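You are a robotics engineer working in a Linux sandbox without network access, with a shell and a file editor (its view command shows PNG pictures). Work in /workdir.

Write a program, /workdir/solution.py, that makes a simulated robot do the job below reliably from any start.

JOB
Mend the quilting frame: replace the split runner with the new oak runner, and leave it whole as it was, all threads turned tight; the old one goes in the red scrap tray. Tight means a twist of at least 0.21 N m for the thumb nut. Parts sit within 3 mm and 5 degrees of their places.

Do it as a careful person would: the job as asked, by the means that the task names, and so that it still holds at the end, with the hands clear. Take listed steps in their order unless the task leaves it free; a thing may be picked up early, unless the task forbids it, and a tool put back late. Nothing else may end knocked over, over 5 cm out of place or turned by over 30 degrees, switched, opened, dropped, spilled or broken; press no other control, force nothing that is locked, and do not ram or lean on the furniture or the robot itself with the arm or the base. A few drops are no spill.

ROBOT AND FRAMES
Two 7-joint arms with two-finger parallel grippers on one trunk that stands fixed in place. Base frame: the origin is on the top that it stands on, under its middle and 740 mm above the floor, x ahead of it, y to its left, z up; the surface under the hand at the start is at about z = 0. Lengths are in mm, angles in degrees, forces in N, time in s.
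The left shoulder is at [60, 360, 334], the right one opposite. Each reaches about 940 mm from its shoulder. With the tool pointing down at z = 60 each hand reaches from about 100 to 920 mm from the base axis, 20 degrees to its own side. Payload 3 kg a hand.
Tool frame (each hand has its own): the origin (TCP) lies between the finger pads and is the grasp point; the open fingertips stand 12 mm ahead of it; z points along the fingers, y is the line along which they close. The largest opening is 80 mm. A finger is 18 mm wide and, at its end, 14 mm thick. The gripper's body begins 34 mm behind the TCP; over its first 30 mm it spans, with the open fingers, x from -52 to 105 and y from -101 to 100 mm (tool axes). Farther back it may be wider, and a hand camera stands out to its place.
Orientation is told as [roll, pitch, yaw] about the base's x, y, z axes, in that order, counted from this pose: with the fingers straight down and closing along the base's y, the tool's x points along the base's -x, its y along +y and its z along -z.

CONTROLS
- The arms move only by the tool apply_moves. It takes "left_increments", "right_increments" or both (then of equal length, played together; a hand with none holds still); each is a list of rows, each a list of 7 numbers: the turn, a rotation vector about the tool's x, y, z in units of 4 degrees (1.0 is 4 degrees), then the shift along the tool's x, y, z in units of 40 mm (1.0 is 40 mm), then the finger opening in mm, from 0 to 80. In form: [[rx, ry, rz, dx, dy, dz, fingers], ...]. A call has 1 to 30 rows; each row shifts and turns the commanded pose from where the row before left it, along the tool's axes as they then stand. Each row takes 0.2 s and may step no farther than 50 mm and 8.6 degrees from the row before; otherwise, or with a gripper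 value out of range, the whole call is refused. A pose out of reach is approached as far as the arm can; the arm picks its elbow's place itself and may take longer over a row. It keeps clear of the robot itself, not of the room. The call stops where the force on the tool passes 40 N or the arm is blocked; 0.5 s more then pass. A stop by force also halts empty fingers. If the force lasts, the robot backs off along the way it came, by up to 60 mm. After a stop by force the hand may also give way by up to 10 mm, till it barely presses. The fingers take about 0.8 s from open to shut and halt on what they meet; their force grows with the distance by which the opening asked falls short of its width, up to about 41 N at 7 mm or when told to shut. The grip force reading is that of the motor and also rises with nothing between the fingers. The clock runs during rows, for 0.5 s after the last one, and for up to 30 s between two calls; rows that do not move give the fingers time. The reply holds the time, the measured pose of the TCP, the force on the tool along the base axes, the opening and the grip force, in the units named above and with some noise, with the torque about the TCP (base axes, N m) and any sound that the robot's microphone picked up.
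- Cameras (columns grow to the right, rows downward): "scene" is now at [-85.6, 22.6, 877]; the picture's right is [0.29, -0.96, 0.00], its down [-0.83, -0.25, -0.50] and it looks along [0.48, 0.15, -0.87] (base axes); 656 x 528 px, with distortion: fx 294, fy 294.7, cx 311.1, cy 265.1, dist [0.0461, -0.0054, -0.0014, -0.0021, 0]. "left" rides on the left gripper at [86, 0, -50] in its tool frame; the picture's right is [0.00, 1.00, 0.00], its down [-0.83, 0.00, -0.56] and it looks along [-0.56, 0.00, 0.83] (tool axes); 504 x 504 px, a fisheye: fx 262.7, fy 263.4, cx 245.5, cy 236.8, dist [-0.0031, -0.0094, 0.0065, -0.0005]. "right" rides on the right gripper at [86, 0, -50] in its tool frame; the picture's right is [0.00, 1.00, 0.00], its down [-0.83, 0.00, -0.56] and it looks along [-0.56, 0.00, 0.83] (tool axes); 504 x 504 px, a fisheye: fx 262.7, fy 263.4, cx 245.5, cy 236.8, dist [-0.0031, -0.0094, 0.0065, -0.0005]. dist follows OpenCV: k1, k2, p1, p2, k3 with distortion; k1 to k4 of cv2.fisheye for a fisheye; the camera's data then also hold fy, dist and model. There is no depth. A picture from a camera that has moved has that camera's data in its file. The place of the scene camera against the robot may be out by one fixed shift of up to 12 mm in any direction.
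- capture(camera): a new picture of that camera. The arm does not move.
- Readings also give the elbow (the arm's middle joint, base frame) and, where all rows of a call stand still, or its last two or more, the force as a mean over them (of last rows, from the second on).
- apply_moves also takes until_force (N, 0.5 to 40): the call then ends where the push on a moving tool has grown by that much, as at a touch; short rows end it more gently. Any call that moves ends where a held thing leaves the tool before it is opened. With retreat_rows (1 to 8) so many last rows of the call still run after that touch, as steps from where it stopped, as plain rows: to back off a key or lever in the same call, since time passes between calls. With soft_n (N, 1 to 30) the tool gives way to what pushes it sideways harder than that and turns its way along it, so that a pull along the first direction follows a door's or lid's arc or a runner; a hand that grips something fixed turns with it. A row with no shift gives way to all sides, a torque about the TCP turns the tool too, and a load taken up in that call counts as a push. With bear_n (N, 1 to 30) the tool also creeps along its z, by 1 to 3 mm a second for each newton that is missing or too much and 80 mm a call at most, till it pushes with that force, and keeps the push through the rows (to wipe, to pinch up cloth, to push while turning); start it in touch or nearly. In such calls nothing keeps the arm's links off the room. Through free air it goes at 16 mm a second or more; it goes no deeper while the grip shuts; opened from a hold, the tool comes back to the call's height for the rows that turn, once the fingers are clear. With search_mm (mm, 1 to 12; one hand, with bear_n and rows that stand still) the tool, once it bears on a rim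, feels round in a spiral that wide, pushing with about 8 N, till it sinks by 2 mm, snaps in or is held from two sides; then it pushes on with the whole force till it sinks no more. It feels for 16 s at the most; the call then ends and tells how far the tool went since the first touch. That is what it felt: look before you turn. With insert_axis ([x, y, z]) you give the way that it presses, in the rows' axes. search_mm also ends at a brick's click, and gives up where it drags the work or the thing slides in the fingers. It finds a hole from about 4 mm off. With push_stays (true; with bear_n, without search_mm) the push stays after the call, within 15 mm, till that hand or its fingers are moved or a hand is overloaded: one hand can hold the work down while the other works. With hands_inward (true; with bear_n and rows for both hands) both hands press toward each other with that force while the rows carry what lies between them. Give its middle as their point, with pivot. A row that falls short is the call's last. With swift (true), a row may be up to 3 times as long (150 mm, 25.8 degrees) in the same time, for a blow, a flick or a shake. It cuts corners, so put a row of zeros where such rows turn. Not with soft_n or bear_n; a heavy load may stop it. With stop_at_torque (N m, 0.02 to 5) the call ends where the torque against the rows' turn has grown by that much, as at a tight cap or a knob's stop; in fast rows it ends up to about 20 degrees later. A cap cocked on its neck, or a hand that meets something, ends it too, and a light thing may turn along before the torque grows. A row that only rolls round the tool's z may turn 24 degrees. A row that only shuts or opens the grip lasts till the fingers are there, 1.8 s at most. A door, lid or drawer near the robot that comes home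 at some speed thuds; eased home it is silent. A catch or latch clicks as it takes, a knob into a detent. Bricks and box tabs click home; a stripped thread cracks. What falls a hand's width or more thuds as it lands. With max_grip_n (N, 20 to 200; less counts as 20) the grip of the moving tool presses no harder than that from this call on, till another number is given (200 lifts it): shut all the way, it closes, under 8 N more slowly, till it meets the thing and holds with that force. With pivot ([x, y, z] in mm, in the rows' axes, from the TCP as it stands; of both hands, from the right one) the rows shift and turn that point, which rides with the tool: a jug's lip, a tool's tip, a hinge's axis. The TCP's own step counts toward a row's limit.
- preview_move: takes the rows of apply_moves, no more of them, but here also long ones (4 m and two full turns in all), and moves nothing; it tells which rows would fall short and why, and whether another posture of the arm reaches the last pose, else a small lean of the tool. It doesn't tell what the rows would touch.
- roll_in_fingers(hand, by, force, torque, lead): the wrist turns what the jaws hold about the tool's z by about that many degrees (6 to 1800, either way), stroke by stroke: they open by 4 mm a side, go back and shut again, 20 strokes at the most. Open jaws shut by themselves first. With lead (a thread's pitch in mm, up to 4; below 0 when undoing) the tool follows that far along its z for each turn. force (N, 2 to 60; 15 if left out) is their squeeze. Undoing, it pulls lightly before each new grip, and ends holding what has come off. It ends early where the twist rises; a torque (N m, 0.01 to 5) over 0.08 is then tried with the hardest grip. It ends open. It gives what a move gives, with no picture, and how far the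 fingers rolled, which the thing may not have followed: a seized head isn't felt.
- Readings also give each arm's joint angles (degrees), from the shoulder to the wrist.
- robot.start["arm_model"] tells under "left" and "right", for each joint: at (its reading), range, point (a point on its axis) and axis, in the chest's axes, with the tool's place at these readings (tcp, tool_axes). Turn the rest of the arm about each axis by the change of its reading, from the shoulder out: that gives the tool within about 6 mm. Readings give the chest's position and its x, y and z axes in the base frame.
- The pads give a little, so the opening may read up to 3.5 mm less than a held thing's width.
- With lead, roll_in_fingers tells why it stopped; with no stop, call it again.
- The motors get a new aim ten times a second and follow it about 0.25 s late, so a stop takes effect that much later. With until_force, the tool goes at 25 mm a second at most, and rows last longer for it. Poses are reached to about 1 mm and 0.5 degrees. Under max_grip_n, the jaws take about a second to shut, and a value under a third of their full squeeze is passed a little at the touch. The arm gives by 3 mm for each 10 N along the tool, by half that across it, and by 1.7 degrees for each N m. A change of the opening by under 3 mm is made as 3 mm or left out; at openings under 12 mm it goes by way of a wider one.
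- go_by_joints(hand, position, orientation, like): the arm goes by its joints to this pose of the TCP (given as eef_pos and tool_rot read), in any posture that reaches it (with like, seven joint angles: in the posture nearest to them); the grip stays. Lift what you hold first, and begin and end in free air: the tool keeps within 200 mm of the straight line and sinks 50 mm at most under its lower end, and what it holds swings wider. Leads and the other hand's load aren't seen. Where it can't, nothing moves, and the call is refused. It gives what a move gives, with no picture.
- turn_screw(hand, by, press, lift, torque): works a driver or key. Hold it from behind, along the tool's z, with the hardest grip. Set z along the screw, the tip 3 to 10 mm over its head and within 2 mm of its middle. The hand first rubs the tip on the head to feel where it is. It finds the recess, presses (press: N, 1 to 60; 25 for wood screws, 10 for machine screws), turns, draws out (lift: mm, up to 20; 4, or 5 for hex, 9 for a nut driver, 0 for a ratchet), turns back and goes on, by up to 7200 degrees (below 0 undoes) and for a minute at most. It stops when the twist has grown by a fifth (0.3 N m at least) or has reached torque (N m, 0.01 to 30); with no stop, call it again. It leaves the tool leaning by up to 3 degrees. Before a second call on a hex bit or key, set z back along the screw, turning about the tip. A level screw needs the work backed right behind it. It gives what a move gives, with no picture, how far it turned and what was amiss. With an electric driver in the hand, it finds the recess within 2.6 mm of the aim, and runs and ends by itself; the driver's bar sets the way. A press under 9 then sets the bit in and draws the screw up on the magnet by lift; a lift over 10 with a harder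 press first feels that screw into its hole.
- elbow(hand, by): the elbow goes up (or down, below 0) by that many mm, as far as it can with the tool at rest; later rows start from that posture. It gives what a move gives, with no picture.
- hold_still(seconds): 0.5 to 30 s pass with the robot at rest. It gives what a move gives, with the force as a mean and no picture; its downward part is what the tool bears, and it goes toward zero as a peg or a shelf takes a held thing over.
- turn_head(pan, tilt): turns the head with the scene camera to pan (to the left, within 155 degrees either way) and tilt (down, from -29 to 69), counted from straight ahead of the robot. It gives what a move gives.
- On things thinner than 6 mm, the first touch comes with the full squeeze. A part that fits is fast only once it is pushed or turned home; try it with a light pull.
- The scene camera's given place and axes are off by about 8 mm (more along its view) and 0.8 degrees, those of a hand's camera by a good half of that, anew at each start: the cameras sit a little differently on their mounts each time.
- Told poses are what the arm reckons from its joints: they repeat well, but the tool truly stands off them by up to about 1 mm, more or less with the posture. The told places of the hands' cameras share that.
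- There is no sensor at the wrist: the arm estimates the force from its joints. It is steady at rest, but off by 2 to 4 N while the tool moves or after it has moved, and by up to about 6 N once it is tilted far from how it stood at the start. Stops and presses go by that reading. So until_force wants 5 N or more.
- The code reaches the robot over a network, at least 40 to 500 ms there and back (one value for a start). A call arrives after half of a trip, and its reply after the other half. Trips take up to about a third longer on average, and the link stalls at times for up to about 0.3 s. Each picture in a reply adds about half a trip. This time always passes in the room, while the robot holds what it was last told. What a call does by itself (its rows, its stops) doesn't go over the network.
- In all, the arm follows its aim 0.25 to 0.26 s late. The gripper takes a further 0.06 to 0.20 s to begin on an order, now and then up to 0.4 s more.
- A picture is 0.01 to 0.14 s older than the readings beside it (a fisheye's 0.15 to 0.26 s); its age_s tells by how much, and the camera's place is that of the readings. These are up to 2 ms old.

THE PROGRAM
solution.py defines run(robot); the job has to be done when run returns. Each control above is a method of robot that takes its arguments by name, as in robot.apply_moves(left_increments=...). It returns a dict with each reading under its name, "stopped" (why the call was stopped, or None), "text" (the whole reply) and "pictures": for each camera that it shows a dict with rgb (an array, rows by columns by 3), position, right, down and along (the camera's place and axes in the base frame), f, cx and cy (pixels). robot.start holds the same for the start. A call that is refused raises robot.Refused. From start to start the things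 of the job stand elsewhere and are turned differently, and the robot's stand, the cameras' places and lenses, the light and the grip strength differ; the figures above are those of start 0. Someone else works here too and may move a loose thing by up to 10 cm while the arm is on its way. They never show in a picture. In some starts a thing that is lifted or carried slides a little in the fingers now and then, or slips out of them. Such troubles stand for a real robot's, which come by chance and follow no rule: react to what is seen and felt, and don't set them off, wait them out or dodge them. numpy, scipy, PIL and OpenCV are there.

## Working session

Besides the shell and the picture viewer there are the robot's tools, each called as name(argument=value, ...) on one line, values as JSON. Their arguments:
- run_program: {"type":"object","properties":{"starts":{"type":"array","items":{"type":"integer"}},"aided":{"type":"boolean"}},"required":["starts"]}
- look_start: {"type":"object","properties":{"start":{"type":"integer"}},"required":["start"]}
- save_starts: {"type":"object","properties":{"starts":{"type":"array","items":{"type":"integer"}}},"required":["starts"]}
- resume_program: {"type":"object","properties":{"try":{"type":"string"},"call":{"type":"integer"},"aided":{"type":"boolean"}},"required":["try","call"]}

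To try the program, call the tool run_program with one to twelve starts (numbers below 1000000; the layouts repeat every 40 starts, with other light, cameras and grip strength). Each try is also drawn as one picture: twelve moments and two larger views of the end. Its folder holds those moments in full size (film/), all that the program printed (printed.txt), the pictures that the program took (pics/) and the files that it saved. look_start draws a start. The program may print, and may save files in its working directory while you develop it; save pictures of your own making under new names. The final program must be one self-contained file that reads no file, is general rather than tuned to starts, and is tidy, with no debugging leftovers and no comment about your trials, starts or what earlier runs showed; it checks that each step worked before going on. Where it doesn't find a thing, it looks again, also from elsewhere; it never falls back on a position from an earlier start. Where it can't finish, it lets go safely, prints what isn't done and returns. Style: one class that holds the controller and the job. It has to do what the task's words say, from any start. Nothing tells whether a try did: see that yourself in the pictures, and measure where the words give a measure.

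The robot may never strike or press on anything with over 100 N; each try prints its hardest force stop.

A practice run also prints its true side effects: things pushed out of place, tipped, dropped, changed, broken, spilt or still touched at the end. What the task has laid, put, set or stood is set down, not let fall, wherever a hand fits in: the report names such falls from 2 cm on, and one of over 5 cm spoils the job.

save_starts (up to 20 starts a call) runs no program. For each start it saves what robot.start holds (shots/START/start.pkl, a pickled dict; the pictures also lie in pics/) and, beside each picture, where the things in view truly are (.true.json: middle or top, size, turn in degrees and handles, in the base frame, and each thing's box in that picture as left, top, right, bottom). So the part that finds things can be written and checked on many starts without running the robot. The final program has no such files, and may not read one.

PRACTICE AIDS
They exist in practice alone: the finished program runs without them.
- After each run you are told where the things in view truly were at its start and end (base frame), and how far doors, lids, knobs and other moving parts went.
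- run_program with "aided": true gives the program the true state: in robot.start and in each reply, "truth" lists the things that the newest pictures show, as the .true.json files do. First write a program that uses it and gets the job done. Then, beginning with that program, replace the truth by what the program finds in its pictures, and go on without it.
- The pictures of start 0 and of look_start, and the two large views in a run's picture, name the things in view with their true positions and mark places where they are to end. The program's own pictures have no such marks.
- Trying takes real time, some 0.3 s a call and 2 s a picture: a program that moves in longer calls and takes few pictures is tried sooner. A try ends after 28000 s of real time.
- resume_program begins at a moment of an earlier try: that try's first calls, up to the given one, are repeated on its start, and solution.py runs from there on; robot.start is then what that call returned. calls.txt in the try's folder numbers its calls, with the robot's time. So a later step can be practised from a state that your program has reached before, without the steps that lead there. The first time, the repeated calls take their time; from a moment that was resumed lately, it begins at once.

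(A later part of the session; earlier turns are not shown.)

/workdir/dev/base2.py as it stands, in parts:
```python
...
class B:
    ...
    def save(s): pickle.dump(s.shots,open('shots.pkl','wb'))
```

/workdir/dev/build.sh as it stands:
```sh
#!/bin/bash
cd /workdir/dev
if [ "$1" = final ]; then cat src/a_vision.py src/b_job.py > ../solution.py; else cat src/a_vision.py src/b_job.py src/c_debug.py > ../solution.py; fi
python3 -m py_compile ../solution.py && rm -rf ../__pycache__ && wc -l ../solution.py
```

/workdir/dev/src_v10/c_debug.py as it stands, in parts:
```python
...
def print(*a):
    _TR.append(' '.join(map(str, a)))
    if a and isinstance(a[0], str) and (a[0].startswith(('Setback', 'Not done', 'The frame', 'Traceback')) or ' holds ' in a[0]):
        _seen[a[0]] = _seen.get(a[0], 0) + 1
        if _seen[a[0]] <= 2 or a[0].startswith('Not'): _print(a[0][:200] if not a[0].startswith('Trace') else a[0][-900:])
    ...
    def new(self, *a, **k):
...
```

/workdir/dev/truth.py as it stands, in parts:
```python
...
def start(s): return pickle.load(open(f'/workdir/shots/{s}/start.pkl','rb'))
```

run_program(starts=[199,200,201,202,203,204,205,206,207,208,209,210])

```text
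start 199: the program ran to its end; ended at 1458 s after 866 calls; force stops 0; side effects: none; picture: runs/029_start199/film.png
truly, at the start (base frame, mm): frame stand middle [228.0, -83.0, 48.0], turned -3.0 degrees; oak runner middle [232.0, -5.0, 59.0], turned -3.0 degrees; oak runner middle [586.0, 20.0, 9.0], turned 81.0 degrees; frame stretcher middle [103.0, -76.0, 75.0], turned 87.0 degrees; frame stretcher middle [353.0, -90.0, 75.0], turned 87.0 degrees; thumb nut middle [99.0, -154.0, 90.0], turned -3.0 degrees; thumb nut middle [108.0, 2.0, 90.0], turned -3.0 degrees; thumb nut middle [348.0, -168.0, 90.0], turned -3.0 degrees; thumb nut middle [357.0, -12.0, 90.0], turned -3.0 degrees; split runner middle [224.0, -161.0, 59.0], turned -3.0 degrees; scrap tray top [705.0, 21.0, 4.0], turned -6.0 degrees; quilting frame leaflet middle [674.0, 324.0, 133.0], turned 0.0 degrees; red scrap tray middle [705.0, 21.0, 11.0], turned -6.0 degrees
truly, at the end (base frame, mm): frame stand middle [227.0, -78.0, 48.0], turned -4.0 degrees; oak runner middle [232.0, -1.0, 59.0], turned -4.0 degrees; oak runner middle [220.0, -156.0, 59.0], turned -5.0 degrees; frame stretcher middle [102.0, -68.0, 75.0], turned 86.0 degrees; frame stretcher middle [351.0, -88.0, 75.0], turned 86.0 degrees; thumb nut middle [96.0, -146.0, 90.0], turned -41.0 degrees; thumb nut middle [108.0, 9.0, 90.0], turned 79.0 degrees; thumb nut middle [345.0, -166.0, 90.0], turned -176.0 degrees; thumb nut middle [357.0, -10.0, 90.0], turned 70.0 degrees; split runner middle [704.0, 21.0, 13.0], turned -96.0 degrees; scrap tray top [705.0, 21.0, 4.0], turned -6.0 degrees
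thumb nut 1 holds 0.29 N m
thumb nut 2 holds 0.41 N m
thumb nut 3 holds 0.32 N m
thumb nut 4 holds 0.31 N m
The frame is mended.

start 200: the program ran to its end; ended at 1557 s after 882 calls; force stops 0; side effects: none; picture: runs/029_start200/film.png
truly, at the start (base frame, mm): frame stand middle [427.0, 360.0, 48.0], turned -137.0 degrees; oak runner middle [480.0, 303.0, 59.0], turned -137.0 degrees; oak runner middle [366.0, -37.0, 9.0], turned 4.0 degrees; frame stretcher middle [518.0, 445.0, 75.0], turned -47.0 degrees; frame stretcher middle [335.0, 274.0, 75.0], turned -47.0 degrees; thumb nut middle [465.0, 502.0, 90.0], turned -137.0 degrees; thumb nut middle [571.0, 388.0, 90.0], turned -137.0 degrees; thumb nut middle [282.0, 332.0, 90.0], turned -137.0 degrees; thumb nut middle [388.0, 217.0, 90.0], turned -137.0 degrees; split runner middle [374.0, 417.0, 59.0], turned -137.0 degrees; scrap tray top [380.0, -169.0, 4.0], turned -91.0 degrees; quilting frame leaflet middle [679.0, -114.0, 133.0], turned -91.0 degrees; red scrap tray middle [380.0, -169.0, 11.0], turned -91.0 degrees; red doll quilt middle [474.0, 724.0, 19.0], its own corners [[468.0, 718.0, 3.0], [554.0, 779.0, 14.0], [522.0, 641.0, 30.0], [394.0, 636.0, 3.0]], 34% lying open
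truly, at the end (base frame, mm): frame stand middle [425.0, 361.0, 48.0], turned -138.0 degrees; oak runner middle [477.0, 303.0, 59.0], turned -138.0 degrees; oak runner middle [372.0, 419.0, 59.0], turned 42.0 degrees; frame stretcher middle [518.0, 445.0, 75.0], turned -48.0 degrees; frame stretcher middle [332.0, 277.0, 75.0], turned -48.0 degrees; thumb nut middle [465.0, 502.0, 90.0], turned -130.0 degrees; thumb nut middle [570.0, 387.0, 90.0], turned 172.0 degrees; thumb nut middle [280.0, 335.0, 90.0], turned -14.0 degrees; thumb nut middle [384.0, 219.0, 90.0], turned -139.0 degrees; split runner middle [380.0, -168.0, 13.0], turned 179.0 degrees; scrap tray top [380.0, -169.0, 4.0], turned -91.0 degrees
thumb nut 1 holds 0.29 N m
thumb nut 2 holds 0.33 N m
thumb nut 3 holds 0.35 N m
thumb nut 4 holds 0.32 N m
The frame is mended.

start 201: the program ran to its end; ended at 1579 s after 1019 calls; force stops 0; side effects: none; picture: runs/029_start201/film.png
truly, at the start (base frame, mm): frame stand middle [331.0, -171.0, 48.0], turned -43.0 degrees; oak runner middle [384.0, -114.0, 59.0], turned -43.0 degrees; oak runner middle [594.0, 30.0, 9.0], turned 89.0 degrees; frame stretcher middle [240.0, -86.0, 75.0], turned 47.0 degrees; frame stretcher middle [423.0, -256.0, 75.0], turned 47.0 degrees; thumb nut middle [186.0, -143.0, 90.0], turned -43.0 degrees; thumb nut middle [293.0, -29.0, 90.0], turned -43.0 degrees; thumb nut middle [370.0, -314.0, 90.0], turned -43.0 degrees; thumb nut middle [476.0, -199.0, 90.0], turned -43.0 degrees; split runner middle [278.0, -228.0, 59.0], turned -43.0 degrees; scrap tray top [696.0, 17.0, 4.0], turned 7.0 degrees; quilting frame leaflet middle [659.0, 331.0, 133.0], turned -1.0 degrees; red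 scrap tray middle [696.0, 17.0, 11.0], turned 7.0 degrees; blue doll quilt middle [988.0, 148.0, 22.0], its own corners [[986.0, 60.0, 3.0], [923.0, 177.0, 3.0], [1006.0, 267.0, 9.0], [975.0, 142.0, 72.0]], 27% lying open
truly, at the end (base frame, mm): frame stand middle [329.0, -169.0, 48.0], turned -44.0 degrees; oak runner middle [383.0, -113.0, 59.0], turned -44.0 degrees; oak runner middle [276.0, -226.0, 59.0], turned 136.0 degrees; frame stretcher middle [238.0, -83.0, 75.0], turned 46.0 degrees; frame stretcher middle [419.0, -256.0, 75.0], turned 46.0 degrees; thumb nut middle [185.0, -139.0, 90.0], turned -127.0 degrees; thumb nut middle [293.0, -27.0, 90.0], turned -137.0 degrees; thumb nut middle [365.0, -312.0, 90.0], turned 103.0 degrees; thumb nut middle [473.0, -200.0, 90.0], turned -97.0 degrees; split runner middle [693.0, 14.0, 13.0], turned -84.0 degrees; scrap tray top [696.0, 17.0, 4.0], turned 7.0 degrees
Setback: thumb nut 1 slipped out of the fingers.
thumb nut 1 holds 0.36 N m
thumb nut 2 holds 0.29 N m
thumb nut 3 holds 0.33 N m
thumb nut 4 holds 0.30 N m
The frame is mended.

start 202: the program ran to its end; ended at 1334 s after 786 calls; force stops 0; side effects: none; picture: runs/029_start202/film.png
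truly, at the start (base frame, mm): frame stand middle [342.0, -70.0, 48.0], turned -10.0 degrees; oak runner middle [356.0, 7.0, 59.0], turned -10.0 degrees; oak runner middle [609.0, -9.0, 9.0], turned 89.0 degrees; frame stretcher middle [219.0, -48.0, 75.0], turned 80.0 degrees; frame stretcher middle [466.0, -91.0, 75.0], turned 80.0 degrees; thumb nut middle [206.0, -125.0, 90.0], turned -10.0 degrees; thumb nut middle [233.0, 29.0, 90.0], turned -10.0 degrees; thumb nut middle [452.0, -168.0, 90.0], turned -10.0 degrees; thumb nut middle [479.0, -15.0, 90.0], turned -10.0 degrees; split runner middle [329.0, -147.0, 59.0], turned -10.0 degrees; scrap tray top [715.0, 17.0, 4.0], turned 6.0 degrees; quilting frame leaflet middle [650.0, 327.0, 133.0], turned 4.0 degrees; red scrap tray middle [715.0, 17.0, 11.0], turned 6.0 degrees
truly, at the end (base frame, mm): frame stand middle [341.0, -71.0, 48.0], turned -10.0 degrees; oak runner middle [355.0, 6.0, 59.0], turned -10.0 degrees; oak runner middle [327.0, -148.0, 59.0], turned -10.0 degrees; frame stretcher middle [218.0, -48.0, 75.0], turned 80.0 degrees; frame stretcher middle [464.0, -92.0, 75.0], turned 80.0 degrees; thumb nut middle [204.0, -126.0, 90.0], turned -40.0 degrees; thumb nut middle [232.0, 28.0, 90.0], turned 90.0 degrees; thumb nut middle [451.0, -169.0, 90.0], turned -72.0 degrees; thumb nut middle [478.0, -16.0, 90.0], turned -77.0 degrees; split runner middle [714.0, 17.0, 13.0], turned 95.0 degrees; scrap tray top [715.0, 17.0, 4.0], turned 6.0 degrees
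Setback: stretcher 2 slipped out of the fingers.
thumb nut 1 holds 0.40 N m
thumb nut 2 holds 0.37 N m
thumb nut 3 holds 0.32 N m
thumb nut 4 holds 0.33 N m
The frame is mended.

start 203: the program ran to its end; ended at 1706 s after 991 calls; force stops 1, the hardest at 40 N; side effects: none; picture: runs/029_start203/film.png
truly, at the start (base frame, mm): frame stand middle [286.0, 25.0, 48.0], turned 39.0 degrees; oak runner middle [237.0, 86.0, 59.0], turned 39.0 degrees; oak runner middle [609.0, 12.0, 9.0], turned 84.0 degrees; frame stretcher middle [189.0, -54.0, 75.0], turned 129.0 degrees; frame stretcher middle [383.0, 104.0, 75.0], turned 129.0 degrees; thumb nut middle [238.0, -114.0, 90.0], turned 39.0 degrees; thumb nut middle [140.0, 7.0, 90.0], turned 39.0 degrees; thumb nut middle [432.0, 43.0, 90.0], turned 39.0 degrees; thumb nut middle [334.0, 164.0, 90.0], turned 39.0 degrees; split runner middle [335.0, -35.0, 59.0], turned 39.0 degrees; scrap tray top [718.0, 32.0, 4.0], turned 1.0 degrees; quilting frame leaflet middle [692.0, 322.0, 133.0], turned -1.0 degrees; red scrap tray middle [718.0, 32.0, 11.0], turned 1.0 degrees
truly, at the end (base frame, mm): frame stand middle [285.0, 25.0, 48.0], turned 38.0 degrees; oak runner middle [237.0, 86.0, 59.0], turned 38.0 degrees; oak runner middle [334.0, -36.0, 59.0], turned 38.0 degrees; frame stretcher middle [187.0, -52.0, 75.0], turned 128.0 degrees; frame stretcher middle [384.0, 102.0, 75.0], turned 128.0 degrees; thumb nut middle [235.0, -114.0, 90.0], turned 172.0 degrees; thumb nut middle [138.0, 8.0, 90.0], turned 36.0 degrees; thumb nut middle [431.0, 41.0, 90.0], turned -149.0 degrees; thumb nut middle [335.0, 163.0, 90.0], turned 79.0 degrees; split runner middle [717.0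, 33.0, 13.0], turned 91.0 degrees; scrap tray top [718.0, 32.0, 4.0], turned 1.0 degrees
thumb nut 1 holds 0.32 N m
thumb nut 2 holds 0.34 N m
thumb nut 3 holds 0.32 N m
Setback: the hand was stopped while it turned thumb nut 4.
thumb nut 4 holds 0.35 N m
The frame is mended.

start 204: the program ran to its end; ended at 1935 s after 1009 calls; force stops 0; side effects: none; picture: runs/029_start204/film.png
truly, at the start (base frame, mm): frame stand middle [232.0, 117.0, 48.0], turned 10.0 degrees; oak runner middle [219.0, 193.0, 59.0], turned 10.0 degrees; oak runner middle [468.0, 342.0, 9.0], turned 129.0 degrees; frame stretcher middle [109.0, 96.0, 75.0], turned 100.0 degrees; frame stretcher middle [356.0, 138.0, 75.0], turned 100.0 degrees; thumb nut middle [122.0, 19.0, 90.0], turned 10.0 degrees; thumb nut middle [96.0, 172.0, 90.0], turned 10.0 degrees; thumb nut middle [369.0, 61.0, 90.0], turned 10.0 degrees; thumb nut middle [342.0, 215.0, 90.0], turned 10.0 degrees; split runner middle [245.0, 40.0, 59.0], turned 10.0 degrees; scrap tray top [561.0, 449.0, 4.0], turned 37.0 degrees; quilting frame leaflet middle [306.0, 626.0, 133.0], turned 47.0 degrees; red scrap tray middle [561.0, 449.0, 11.0], turned 37.0 degrees
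truly, at the end (base frame, mm): frame stand middle [236.0, 117.0, 48.0], turned 8.0 degrees; oak runner middle [225.0, 194.0, 59.0], turned 8.0 degrees; oak runner middle [247.0, 40.0, 59.0], turned 8.0 degrees; frame stretcher middle [112.0, 100.0, 75.0], turned 98.0 degrees; frame stretcher middle [359.0, 135.0, 75.0], turned 98.0 degrees; thumb nut middle [123.0, 22.0, 90.0], turned 82.0 degrees; thumb nut middle [101.0, 177.0, 90.0], turned 36.0 degrees; thumb nut middle [371.0, 58.0, 90.0], turned -174.0 degrees; thumb nut middle [349.0, 212.0, 90.0], turned 98.0 degrees; split runner middle [560.0, 448.0, 13.0], turned -53.0 degrees; scrap tray top [561.0, 449.0, 4.0], turned 37.0 degrees
thumb nut 1 holds 0.31 N m
thumb nut 2 holds 0.32 N m
thumb nut 3 holds 0.28 N m
thumb nut 4 holds 0.40 N m
The frame is mended.

start 205: the program ran to its end; ended at 1404 s after 843 calls; force stops 0; side effects: none; picture: runs/029_start205/film.png
truly, at the start (base frame, mm): frame stand middle [319.0, 359.0, 48.0], turned -74.0 degrees; oak runner middle [394.0, 381.0, 59.0], turned -74.0 degrees; oak runner middle [263.0, -19.0, 9.0], turned 3.0 degrees; frame stretcher middle [284.0, 479.0, 75.0], turned 16.0 degrees; frame stretcher middle [355.0, 239.0, 75.0], turned 16.0 degrees; thumb nut middle [209.0, 457.0, 90.0], turned -74.0 degrees; thumb nut middle [359.0, 501.0, 90.0], turned -74.0 degrees; thumb nut middle [280.0, 217.0, 90.0], turned -74.0 degrees; thumb nut middle [430.0, 261.0, 90.0], turned -74.0 degrees; split runner middle [245.0, 337.0, 59.0], turned -74.0 degrees; scrap tray top [270.0, -164.0, 4.0], turned -102.0 degrees; quilting frame leaflet middle [577.0, -141.0, 133.0], turned -92.0 degrees; red doll quilt middle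 [374.0, 724.0, 19.0], its own corners [[368.0, 718.0, 3.0], [454.0, 779.0, 14.0], [422.0, 641.0, 30.0], [294.0, 636.0, 3.0]], 34% lying open
truly, at the end (base frame, mm): frame stand middle [318.0, 361.0, 48.0], turned -74.0 degrees; oak runner middle [393.0, 383.0, 59.0], turned -74.0 degrees; oak runner middle [243.0, 340.0, 59.0], turned 106.0 degrees; frame stretcher middle [283.0, 482.0, 75.0], turned 16.0 degrees; frame stretcher middle [353.0, 242.0, 75.0], turned 16.0 degrees; thumb nut middle [208.0, 459.0, 90.0], turned 47.0 degrees; thumb nut middle [358.0, 503.0, 90.0], turned -124.0 degrees; thumb nut middle [278.0, 219.0, 90.0], turned -112.0 degrees; thumb nut middle [428.0, 263.0, 90.0], turned 115.0 degrees; split runner middle [269.0, -162.0, 13.0], turned 167.0 degrees; scrap tray top [270.0, -164.0, 4.0], turned -102.0 degrees
Setback: thumb nut 1 slipped out of the fingers.
thumb nut 1 holds 0.36 N m
thumb nut 2 holds 0.29 N m
thumb nut 3 holds 0.34 N m
thumb nut 4 holds 0.30 N m
The frame is mended.

start 206: the program ran to its end; ended at 1451 s after 926 calls; force stops 1, the hardest at 40 N; side effects: none; picture: runs/029_start206/film.png
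truly, at the start (base frame, mm): frame stand middle [238.0, -67.0, 48.0], turned -23.0 degrees; oak runner middle [269.0, 5.0, 59.0], turned -23.0 degrees; oak runner middle [583.0, 6.0, 9.0], turned 89.0 degrees; frame stretcher middle [123.0, -18.0, 75.0], turned 67.0 degrees; frame stretcher middle [353.0, -116.0, 75.0], turned 67.0 degrees; thumb nut middle [92.0, -89.0, 90.0], turned -23.0 degrees; thumb nut middle [154.0, 54.0, 90.0], turned -23.0 degrees; thumb nut middle [322.0, -188.0, 90.0], turned -23.0 degrees; thumb nut middle [384.0, -44.0, 90.0], turned -23.0 degrees; split runner middle [207.0, -139.0, 59.0], turned -23.0 degrees; scrap tray top [712.0, 22.0, 4.0], turned -1.0 degrees; quilting frame leaflet middle [688.0, 330.0, 133.0], turned -2.0 degrees; red scrap tray middle [712.0, 22.0, 11.0], turned -1.0 degrees
truly, at the end (base frame, mm): frame stand middle [239.0, -68.0, 48.0], turned -24.0 degrees; oak runner middle [270.0, 3.0, 59.0], turned -24.0 degrees; oak runner middle [207.0, -139.0, 59.0], turned -24.0 degrees; frame stretcher middle [124.0, -18.0, 75.0], turned 67.0 degrees; frame stretcher middle [353.0, -119.0, 75.0], turned 66.0 degrees; thumb nut middle [93.0, -89.0, 90.0], turned 10.0 degrees; thumb nut middle [156.0, 54.0, 90.0], turned -104.0 degrees; thumb nut middle [322.0, -190.0, 90.0], turned 130.0 degrees; thumb nut middle [385.0, -47.0, 90.0], turned 87.0 degrees; split runner middle [710.0, 21.0, 13.0], turned -92.0 degrees; scrap tray top [712.0, 22.0, 4.0], turned -1.0 degrees
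thumb nut 1 holds 0.27 N m
thumb nut 2 holds 0.39 N m
thumb nut 3 holds 0.30 N m
thumb nut 4 holds 0.34 N m
The frame is mended.

start 207: the program ran to its end; ended at 1351 s after 834 calls; force stops 0; side effects: none; picture: runs/029_start207/film.png
truly, at the start (base frame, mm): frame stand middle [363.0, 16.0, 48.0], turned 2.0 degrees; oak runner middle [361.0, 94.0, 59.0], turned 2.0 degrees; oak runner middle [482.0, 361.0, 9.0], turned 143.0 degrees; frame stretcher middle [238.0, 12.0, 75.0], turned 92.0 degrees; frame stretcher middle [488.0, 20.0, 75.0], turned 92.0 degrees; thumb nut middle [241.0, -66.0, 90.0], turned 2.0 degrees; thumb nut middle [236.0, 90.0, 90.0], turned 2.0 degrees; thumb nut middle [490.0, -58.0, 90.0], turned 2.0 degrees; thumb nut middle [486.0, 98.0, 90.0], turned 2.0 degrees; split runner middle [366.0, -62.0, 59.0], turned 2.0 degrees; scrap tray top [550.0, 441.0, 4.0], turned 45.0 degrees; quilting frame leaflet middle [317.0, 632.0, 133.0], turned 42.0 degrees; red scrap tray middle [550.0, 441.0, 11.0], turned 45.0 degrees
truly, at the end (base frame, mm): frame stand middle [363.0, 15.0, 48.0], turned 2.0 degrees; oak runner middle [361.0, 93.0, 59.0], turned 2.0 degrees; oak runner middle [366.0, -63.0, 59.0], turned 2.0 degrees; frame stretcher middle [239.0, 11.0, 75.0], turned 92.0 degrees; frame stretcher middle [488.0, 18.0, 75.0], turned 92.0 degrees; thumb nut middle [241.0, -67.0, 90.0], turned 58.0 degrees; thumb nut middle [236.0, 89.0, 90.0], turned -62.0 degrees; thumb nut middle [491.0, -59.0, 90.0], turned -85.0 degrees; thumb nut middle [486.0, 97.0, 90.0], turned -155.0 degrees; split runner middle [551.0, 440.0, 13.0], turned -45.0 degrees; scrap tray top [550.0, 441.0, 4.0], turned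 45.0 degrees
thumb nut 1 holds 0.38 N m
thumb nut 2 holds 0.38 N m
thumb nut 3 holds 0.32 N m
thumb nut 4 holds 0.32 N m
The frame is mended.

start 208: the program ran to its end; ended at 1723 s after 968 calls; force stops 0; side effects: none; picture: runs/029_start208/film.png
truly, at the start (base frame, mm): frame stand middle [262.0, 67.0, 48.0], turned 3.0 degrees; oak runner middle [258.0, 145.0, 59.0], turned 3.0 degrees; oak runner middle [477.0, 12.0, 9.0], turned 95.0 degrees; frame stretcher middle [137.0, 61.0, 75.0], turned 93.0 degrees; frame stretcher middle [387.0, 73.0, 75.0], turned 93.0 degrees; thumb nut middle [141.0, -17.0, 90.0], turned 3.0 degrees; thumb nut middle [133.0, 139.0, 90.0], turned 3.0 degrees; thumb nut middle [391.0, -5.0, 90.0], turned 3.0 degrees; thumb nut middle [383.0, 151.0, 90.0], turned 3.0 degrees; split runner middle [266.0, -11.0, 59.0], turned 3.0 degrees; scrap tray top [609.0, 28.0, 4.0], turned 8.0 degrees; quilting frame leaflet middle [586.0, 329.0, 133.0], turned 1.0 degrees; red scrap tray middle [609.0, 28.0, 11.0], turned 8.0 degrees
truly, at the end (base frame, mm): frame stand middle [262.0, 65.0, 48.0], turned 2.0 degrees; oak runner middle [259.0, 143.0, 59.0], turned 2.0 degrees; oak runner middle [265.0, -13.0, 59.0], turned 2.0 degrees; frame stretcher middle [137.0, 61.0, 75.0], turned 92.0 degrees; frame stretcher middle [387.0, 69.0, 75.0], turned 92.0 degrees; thumb nut middle [140.0, -18.0, 90.0], turned 20.0 degrees; thumb nut middle [134.0, 138.0, 90.0], turned -103.0 degrees; thumb nut middle [390.0, -9.0, 90.0], turned 106.0 degrees; thumb nut middle [384.0, 147.0, 90.0], turned -178.0 degrees; split runner middle [608.0, 28.0, 13.0], turned 98.0 degrees; scrap tray top [609.0, 28.0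, 4.0], turned 8.0 degrees
thumb nut 1 holds 0.27 N m
thumb nut 2 holds 0.33 N m
thumb nut 3 holds 0.38 N m
thumb nut 4 holds 0.41 N m
The frame is mended.

start 209: the program ran to its end; ended at 1556 s after 969 calls; force stops 0; side effects: none; picture: runs/029_start209/film.png
truly, at the start (base frame, mm): frame stand middle [228.0, 25.0, 48.0], turned -64.0 degrees; oak runner middle [298.0, 59.0, 59.0], turned -64.0 degrees; oak runner middle [577.0, -6.0, 9.0], turned 76.0 degrees; frame stretcher middle [172.0, 137.0, 75.0], turned 26.0 degrees; frame stretcher middle [283.0, -87.0, 75.0], turned 26.0 degrees; thumb nut middle [102.0, 102.0, 90.0], turned -64.0 degrees; thumb nut middle [242.0, 171.0, 90.0], turned -64.0 degrees; thumb nut middle [214.0, -122.0, 90.0], turned -64.0 degrees; thumb nut middle [353.0, -52.0, 90.0], turned -64.0 degrees; split runner middle [158.0, -10.0, 59.0], turned -64.0 degrees; scrap tray top [696.0, 18.0, 4.0], turned -2.0 degrees; quilting frame leaflet middle [667.0, 330.0, 133.0], turned -4.0 degrees; red scrap tray middle [696.0, 18.0, 11.0], turned -2.0 degrees
truly, at the end (base frame, mm): frame stand middle [229.0, 22.0, 48.0], turned -64.0 degrees; oak runner middle [298.0, 56.0, 59.0], turned -64.0 degrees; oak runner middle [159.0, -13.0, 59.0], turned 116.0 degrees; frame stretcher middle [174.0, 134.0, 75.0], turned 26.0 degrees; frame stretcher middle [284.0, -91.0, 75.0], turned 26.0 degrees; thumb nut middle [104.0, 100.0, 90.0], turned 151.0 degrees; thumb nut middle [244.0, 168.0, 90.0], turned 88.0 degrees; thumb nut middle [214.0, -125.0, 90.0], turned 45.0 degrees; thumb nut middle [354.0, -56.0, 90.0], turned -122.0 degrees; split runner middle [695.0, 17.0, 13.0], turned -92.0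 degrees; scrap tray top [696.0, 18.0, 4.0], turned -2.0 degrees
Setback: stretcher 1 has been moved to an awkward place.
thumb nut 1 holds 0.37 N m
thumb nut 2 holds 0.45 N m
thumb nut 3 holds 0.39 N m
thumb nut 4 holds 0.30 N m
The frame is mended.

start 210: the program ran to its end; ended at 1487 s after 942 calls; force stops 0; side effects: none; picture: runs/029_start210/film.png
truly, at the start (base frame, mm): frame stand middle [504.0, 341.0, 48.0], turned -85.0 degrees; oak runner middle [581.0, 348.0, 59.0], turned -85.0 degrees; oak runner middle [351.0, -46.0, 9.0], turned -5.0 degrees; frame stretcher middle [492.0, 465.0, 75.0], turned 5.0 degrees; frame stretcher middle [515.0, 216.0, 75.0], turned 5.0 degrees; thumb nut middle [415.0, 458.0, 90.0], turned -85.0 degrees; thumb nut middle [570.0, 472.0, 90.0], turned -85.0 degrees; thumb nut middle [437.0, 209.0, 90.0], turned -85.0 degrees; thumb nut middle [593.0, 223.0, 90.0], turned -85.0 degrees; split runner middle [426.0, 334.0, 59.0], turned -85.0 degrees; scrap tray top [367.0, -163.0, 4.0], turned -86.0 degrees; quilting frame leaflet middle [675.0, -103.0, 133.0], turned -87.0 degrees; red doll quilt middle [474.0, 724.0, 19.0], its own corners [[468.0, 718.0, 3.0], [554.0, 779.0, 14.0], [522.0, 641.0, 30.0], [394.0, 636.0, 3.0]], 34% lying open
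truly, at the end (base frame, mm): frame stand middle [500.0, 336.0, 48.0], turned -86.0 degrees; oak runner middle [578.0, 341.0, 59.0], turned -86.0 degrees; oak runner middle [423.0, 332.0, 59.0], turned 94.0 degrees; frame stretcher middle [492.0, 462.0, 75.0], turned 4.0 degrees; frame stretcher middle [508.0, 211.0, 75.0], turned 4.0 degrees; thumb nut middle [414.0, 456.0, 90.0], turned -164.0 degrees; thumb nut middle [570.0, 466.0, 90.0], turned 60.0 degrees; thumb nut middle [430.0, 207.0, 90.0], turned 141.0 degrees; thumb nut middle [586.0, 217.0, 90.0], turned -150.0 degrees; split runner middle [366.0, -163.0, 13.0], turned -176.0 degrees; scrap tray top [367.0, -163.0, 4.0], turned -86.0 degrees
thumb nut 1 holds 0.38 N m
thumb nut 2 holds 0.41 N m
thumb nut 3 holds 0.29 N m
thumb nut 4 holds 0.30 N m
The frame is mended.
```

```bash
cd /workdir/dev; cat src/a_vision.py src/b_job.py | diff - ../solution.py && echo final_is_current; ls /workdir/runs/029_start203; cat fstop.py; for s in 203 206; do echo == $s; grep -a -n -i "stop" /workdir/runs/029_start$s/calls.txt | grep -a -v until_force | head; done; head -5 /workdir/runs/029_start203/calls.txt
```

```text
final_is_current
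calls.txt
film
film.png
pics
printed.txt
solution.py
import sys,pickle,numpy as np
for name in sys.argv[1:]:
    L=pickle.load(open('/workdir/runs/%s/log.pkl'%name,'rb'))
    tr=open('/workdir/runs/%s/trace.txt'%name,errors='ignore').read().split('\n')
    for i,(n,k,d,s) in enumerate(L['calls']):
        st=d.get('stopped')
        if st and ('40' in str(st) or 'until_force' not in k):
            print(name,i+1,n,{a:b for a,b in k.items() if 'incr' not in a},st)
== 203
== 206
1 2.3 s go_by_joints
2 4.1 s go_by_joints
3 4.4 s capture
4 11.4 s go_by_joints
5 12.4 s apply_moves
```

View /workdir/runs/029_start203/film.png

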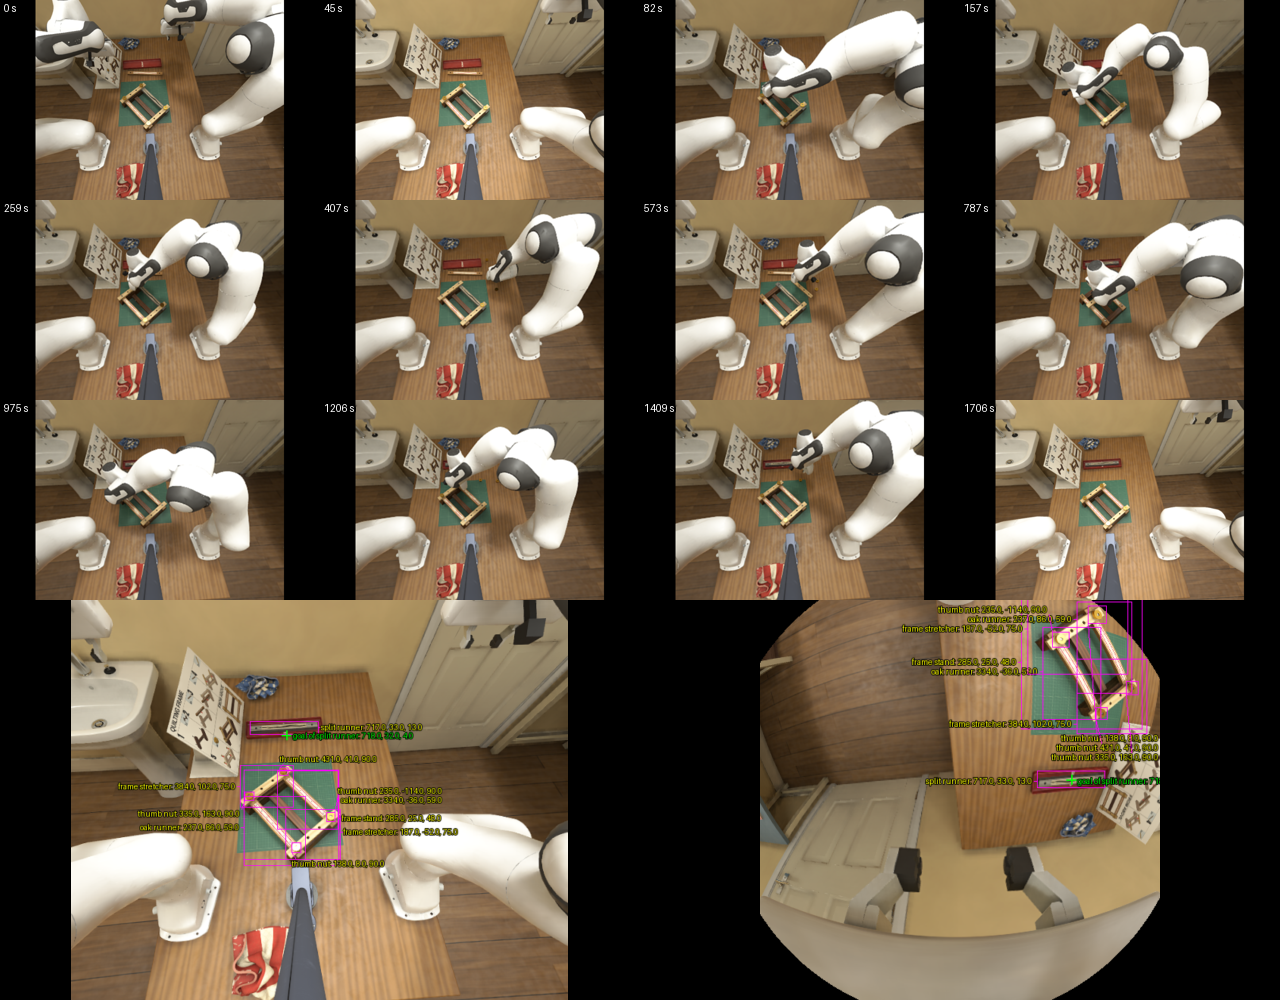

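```bash
cd /workdir/runs/029_start203; cat printed.txt; tail -130 calls.txt | awk '{printf "%s %s %s | ", $1, $2, $4} END {print ""}'; ls pics | tail -30; echo; cat ../029_start206/printed.txt; awk '{print NF}' calls.txt | sort | uniq -c
```

```text
thumb nut 1 holds 0.32 N m
thumb nut 2 holds 0.34 N m
thumb nut 3 holds 0.32 N m
Setback: the hand was stopped while it turned thumb nut 4.
thumb nut 4 holds 0.35 N m
The frame is mended.
862 1481.7 apply_moves | 863 1482.8 apply_moves | 864 1484.0 apply_moves | 865 1485.0 apply_moves | 866 1485.2 capture | 867 1486.9 apply_moves | 868 1487.9 apply_moves | 869 1488.9 apply_moves | 870 1489.2 capture | 871 1490.8 apply_moves | 872 1491.8 apply_moves | 873 1492.8 apply_moves | 874 1493.8 apply_moves | 875 1494.7 apply_moves | 876 1495.7 apply_moves | 877 1496.7 apply_moves | 878 1497.7 apply_moves | 879 1498.7 apply_moves | 880 1499.7 apply_moves | 881 1500.7 apply_moves | 882 1501.7 apply_moves | 883 1502.7 apply_moves | 884 1503.7 apply_moves | 885 1506.7 apply_moves | 886 1513.6 apply_moves | 887 1520.6 apply_moves | 888 1527.8 apply_moves | 889 1534.8 apply_moves | 890 1541.8 apply_moves | 891 1549.3 apply_moves | 892 1556.6 apply_moves | 893 1561.2 apply_moves | 894 1564.0 apply_moves | 895 1565.4 apply_moves | 896 1566.7 apply_moves | 897 1567.8 apply_moves | 898 1568.7 apply_moves | 899 1569.0 capture | 900 1570.7 apply_moves | 901 1573.5 apply_moves | 902 1575.8 apply_moves | 903 1576.8 apply_moves | 904 1578.6 apply_moves | 905 1580.8 apply_moves | 906 1581.8 apply_moves | 907 1583.0 apply_moves | 908 1585.2 apply_moves | 909 1586.1 apply_moves | 910 1587.3 apply_moves | 911 1589.3 apply_moves | 912 1590.4 apply_moves | 913 1591.6 apply_moves | 914 1593.7 apply_moves | 915 1594.8 apply_moves | 916 1596.1 apply_moves |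 917 1598.3 apply_moves | 918 1599.3 apply_moves | 919 1600.5 apply_moves | 920 1602.6 apply_moves | 921 1603.6 apply_moves | 922 1604.8 apply_moves | 923 1607.0 apply_moves | 924 1608.0 apply_moves | 925 1609.2 apply_moves | 926 1612.8 apply_moves | 927 1615.2 apply_moves | 928 1616.2 apply_moves | 929 1617.3 apply_moves | 930 1619.5 apply_moves | 931 1620.5 apply_moves | 932 1621.7 apply_moves | 933 1623.6 apply_moves | 934 1624.6 apply_moves | 935 1625.8 apply_moves | 936 1628.0 apply_moves | 937 1628.9 apply_moves | 938 1630.5 apply_moves | 939 1632.5 apply_moves | 940 1633.5 apply_moves | 941 1634.7 apply_moves | 942 1636.6 apply_moves | 943 1637.6 apply_moves | 944 1638.8 apply_moves | 945 1641.0 apply_moves | 946 1642.0 apply_moves | 947 1643.1 apply_moves | 948 1645.3 apply_moves | 949 1646.3 apply_moves | 950 1647.5 apply_moves | 951 1649.6 apply_moves | 952 1650.6 apply_moves | 953 1652.2 apply_moves | 954 1655.8 apply_moves | 955 1658.1 apply_moves | 956 1659.1 apply_moves | 957 1660.7 apply_moves | 958 1663.1 apply_moves | 959 1664.1 apply_moves | 960 1665.3 apply_moves | 961 1666.5 apply_moves | 962 1667.9 apply_moves | 963 1668.8 apply_moves | 964 1669.1 capture | 965 1673.5 go_by_joints | 966 1674.5 apply_moves | 967 1675.5 apply_moves | 968 1675.8 capture | 969 1677.8 apply_moves | 970 1678.8 apply_moves | 971 1679.8 apply_moves | 972 1680.8 apply_moves | 973 1681.7 apply_moves | 974 1682.7 apply_moves | 975 1683.7 apply_moves | 976 1684.7 apply_moves | 977 1685.7 apply_moves | 978 1686.6 apply_moves | 979 1687.6 apply_moves | 980 1688.6 apply_moves | 981 1689.6 apply_moves | 982 1690.5 apply_moves | 983 1693.2 apply_moves | 984 1694.6 apply_moves | 985 1696.4 apply_moves | 986 1697.6 apply_moves | 987 1699.2 apply_moves | 988 1702.1 go_by_joints | 989 1703.1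 apply_moves | 990 1703.3 capture | 991 1706.3 go_by_joints | 
811_right.json
811_right.png
814_right.json
814_right.png
857_right.json
857_right.png
862_right.json
862_right.png
866_right.json
866_right.png
871_right.json
871_right.png
875_right.json
875_right.png
893_right.json
893_right.png
898_right.json
898_right.png
901_right.json
901_right.png
912_right.json
912_right.png
918_right.json
918_right.png
925_right.json
925_right.png
929_right.json
929_right.png
959_right.json
959_right.png

thumb nut 1 holds 0.27 N m
thumb nut 2 holds 0.39 N m
thumb nut 3 holds 0.30 N m
thumb nut 4 holds 0.34 N m
The frame is mended.
    991 4
```

```bash
cd /workdir; cp solution.py dev/final_029.py; cat > solution.py <<'EOF'
import cv2
def run(robot):
    print(robot.start['text'][:1500])
    for c in ('scene', 'right'):
        cv2.imwrite('stop_%s.png' % c, robot.capture(camera=c)['pictures'][c]['rgb'][..., ::-1])
EOF
```

```text
(no output)
```

resume_program(try="029_start203", call=894)

```text
start 203: the program ran to its end; ended at 1565 s after 2 calls; force stops 1, the hardest at 40 N; side effects: frame nut is still touched; picture: runs/030_start203/film.png
truly, at the start (base frame, mm): frame stand middle [286.0, 25.0, 48.0], turned 39.0 degrees; oak runner middle [237.0, 86.0, 59.0], turned 39.0 degrees; oak runner middle [609.0, 12.0, 9.0], turned 84.0 degrees; frame stretcher middle [189.0, -54.0, 75.0], turned 129.0 degrees; frame stretcher middle [383.0, 104.0, 75.0], turned 129.0 degrees; thumb nut middle [238.0, -114.0, 90.0], turned 39.0 degrees; thumb nut middle [140.0, 7.0, 90.0], turned 39.0 degrees; thumb nut middle [432.0, 43.0, 90.0], turned 39.0 degrees; thumb nut middle [334.0, 164.0, 90.0], turned 39.0 degrees; split runner middle [335.0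, -35.0, 59.0], turned 39.0 degrees; scrap tray top [718.0, 32.0, 4.0], turned 1.0 degrees; quilting frame leaflet middle [692.0, 322.0, 133.0], turned -1.0 degrees; red scrap tray middle [718.0, 32.0, 11.0], turned 1.0 degrees
truly, at the end (base frame, mm): frame stand middle [308.0, 43.0, 48.0], turned 39.0 degrees; oak runner middle [259.0, 104.0, 59.0], turned 39.0 degrees; oak runner middle [357.0, -18.0, 59.0], turned 38.0 degrees; frame stretcher middle [210.0, -35.0, 75.0], turned 129.0 degrees; frame stretcher middle [406.0, 121.0, 75.0], turned 129.0 degrees; thumb nut middle [259.0, -96.0, 90.0], turned 179.0 degrees; thumb nut middle [161.0, 26.0, 90.0], turned 36.0 degrees; thumb nut middle [454.0, 60.0, 90.0], turned -149.0 degrees; thumb nut middle [357.0, 182.0, 90.0], turned 79.0 degrees; split runner middle [717.0, 33.0, 13.0], turned 91.0 degrees; scrap tray top [718.0, 32.0, 4.0], turned 1.0 degrees
time_s: 1564.0
left_eef_pos: [388.8, 388.6, 559.7]
left_tool_rot: [0.0, -0.1, 5.1]
left_contact_force: [-0.6, 0.5, -0.2]
left_ft_torque: [-0.02, 0.09, -0.2]
left_grip_width: 80.1
left_grasp_force: 0.0
left_joint angles: [-4.8, -37.7, -0.1, 120.2, -0.1, 97.4, 0.2]
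left_elbow: [-68.2, 349.9, 634.0]
right_eef_pos: [260.0, -97.3, 98.2]
right_tool_rot: [0.0, -0.2, -40.4]
right_contact_force: [-2.8, 0.1, 4.1]
right_ft_torque: [-0.18, -0.01, -0.35]
right_grip_width: 26.9
right_grasp_force: 38.0
right_joint angles: [30.6, -3.9, 23.8, 168.4, 5.3, 15.3, 89.6]
right_elbow: [90.1, -304.0, 654.1]
right joints allow a turn about the tool's z of: [30.0, -300.0]
chest position: [-0.0, -0.1, 333.9]
chest axes: [[1.0, 0.0, 0.0], [0.0, 1.0, 0.0], [0.0, 0.0, 1.0]]
head pan, tilt: [-3.9, 62.1]
stops so far: 1, the hardest at 40 N
stopped in row 4 (right hand): the force on the tool passed its limit at 40 N (the readings are from after the stop); the commanded pose is now the measured one
```

```bash
cd /workdir/dev; ./build.sh final; cmp ../solution.py ../runs/029_start203/solution.py && echo identical_to_tested; ls ../runs/030_start203; cd ../runs/030_start203; python -c "
from PIL import Image
a,b=Image.open('stop_scene.png'),Image.open('stop_right.png')
m=Image.new('RGB',(a.width+b.width,max(a.height,b.height))); m.paste(a,(0,0)); m.paste(b,(a.width,0)); m.save('/workdir/dev/stop203.png')"
```

```text
1750 ../solution.py
identical_to_tested
calls.txt
film
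film.png
pics
printed.txt
solution.py
stop_right.png
stop_scene.png
```

View /workdir/dev/stop203.png

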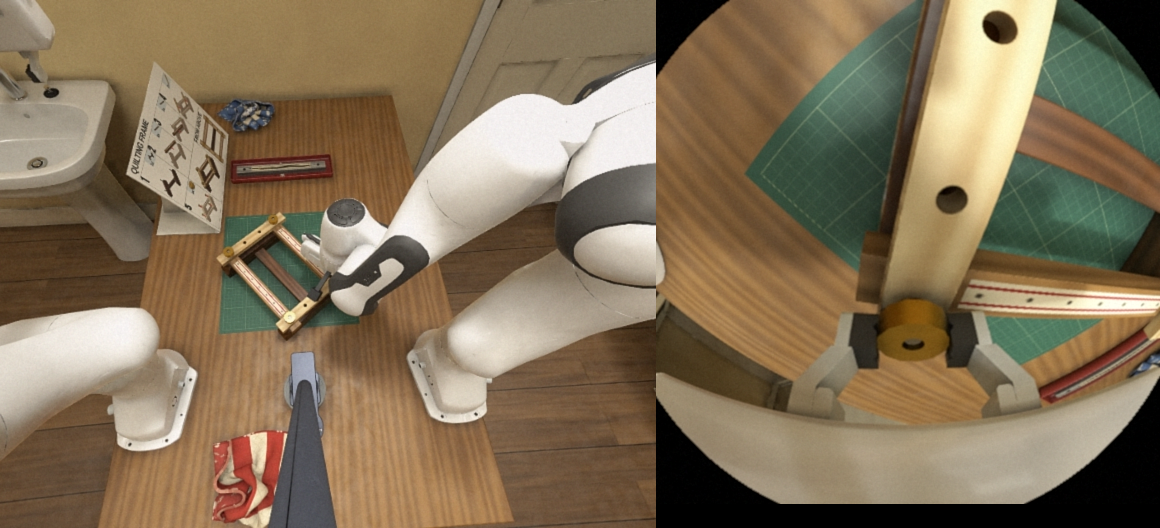

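```bash
cd /workdir/runs; python -c "
from PIL import Image, ImageDraw
import glob
m=Image.new('RGB',(4*400,3*400))
for k,s in enumerate(range(199,211)):
    f=sorted(glob.glob('029_start%d/film/*'%s))
    if k==0: print(f)
    f=[x for x in f if x.endswith(('png','jpg'))]
    im=Image.open(f[-1]).convert('RGB'); w,h=im.size
    im=im.crop((int(w*.2),int(h*.05),int(w*.8),int(h*.05+w*.6))).resize((400,400),Image.LANCZOS)
    ImageDraw.Draw(im).text((4,4),str(s),fill=(255,255,0))
    m.paste(im,(k%4*400,k//4*400))
m.save('/workdir/dev/ends029.png')"
```

```text
['029_start199/film/00_0s.png', '029_start199/film/01_37s.png', '029_start199/film/02_88s.png', '029_start199/film/03_133s.png', '029_start199/film/04_232s.png', '029_start199/film/05_321s.png', '029_start199/film/06_509s.png', '029_start199/film/07_702s.png', '029_start199/film/08_864s.png', '029_start199/film/09_1014s.png', '029_start199/film/10_1252s.png', '029_start199/film/11_1458s.png']
```

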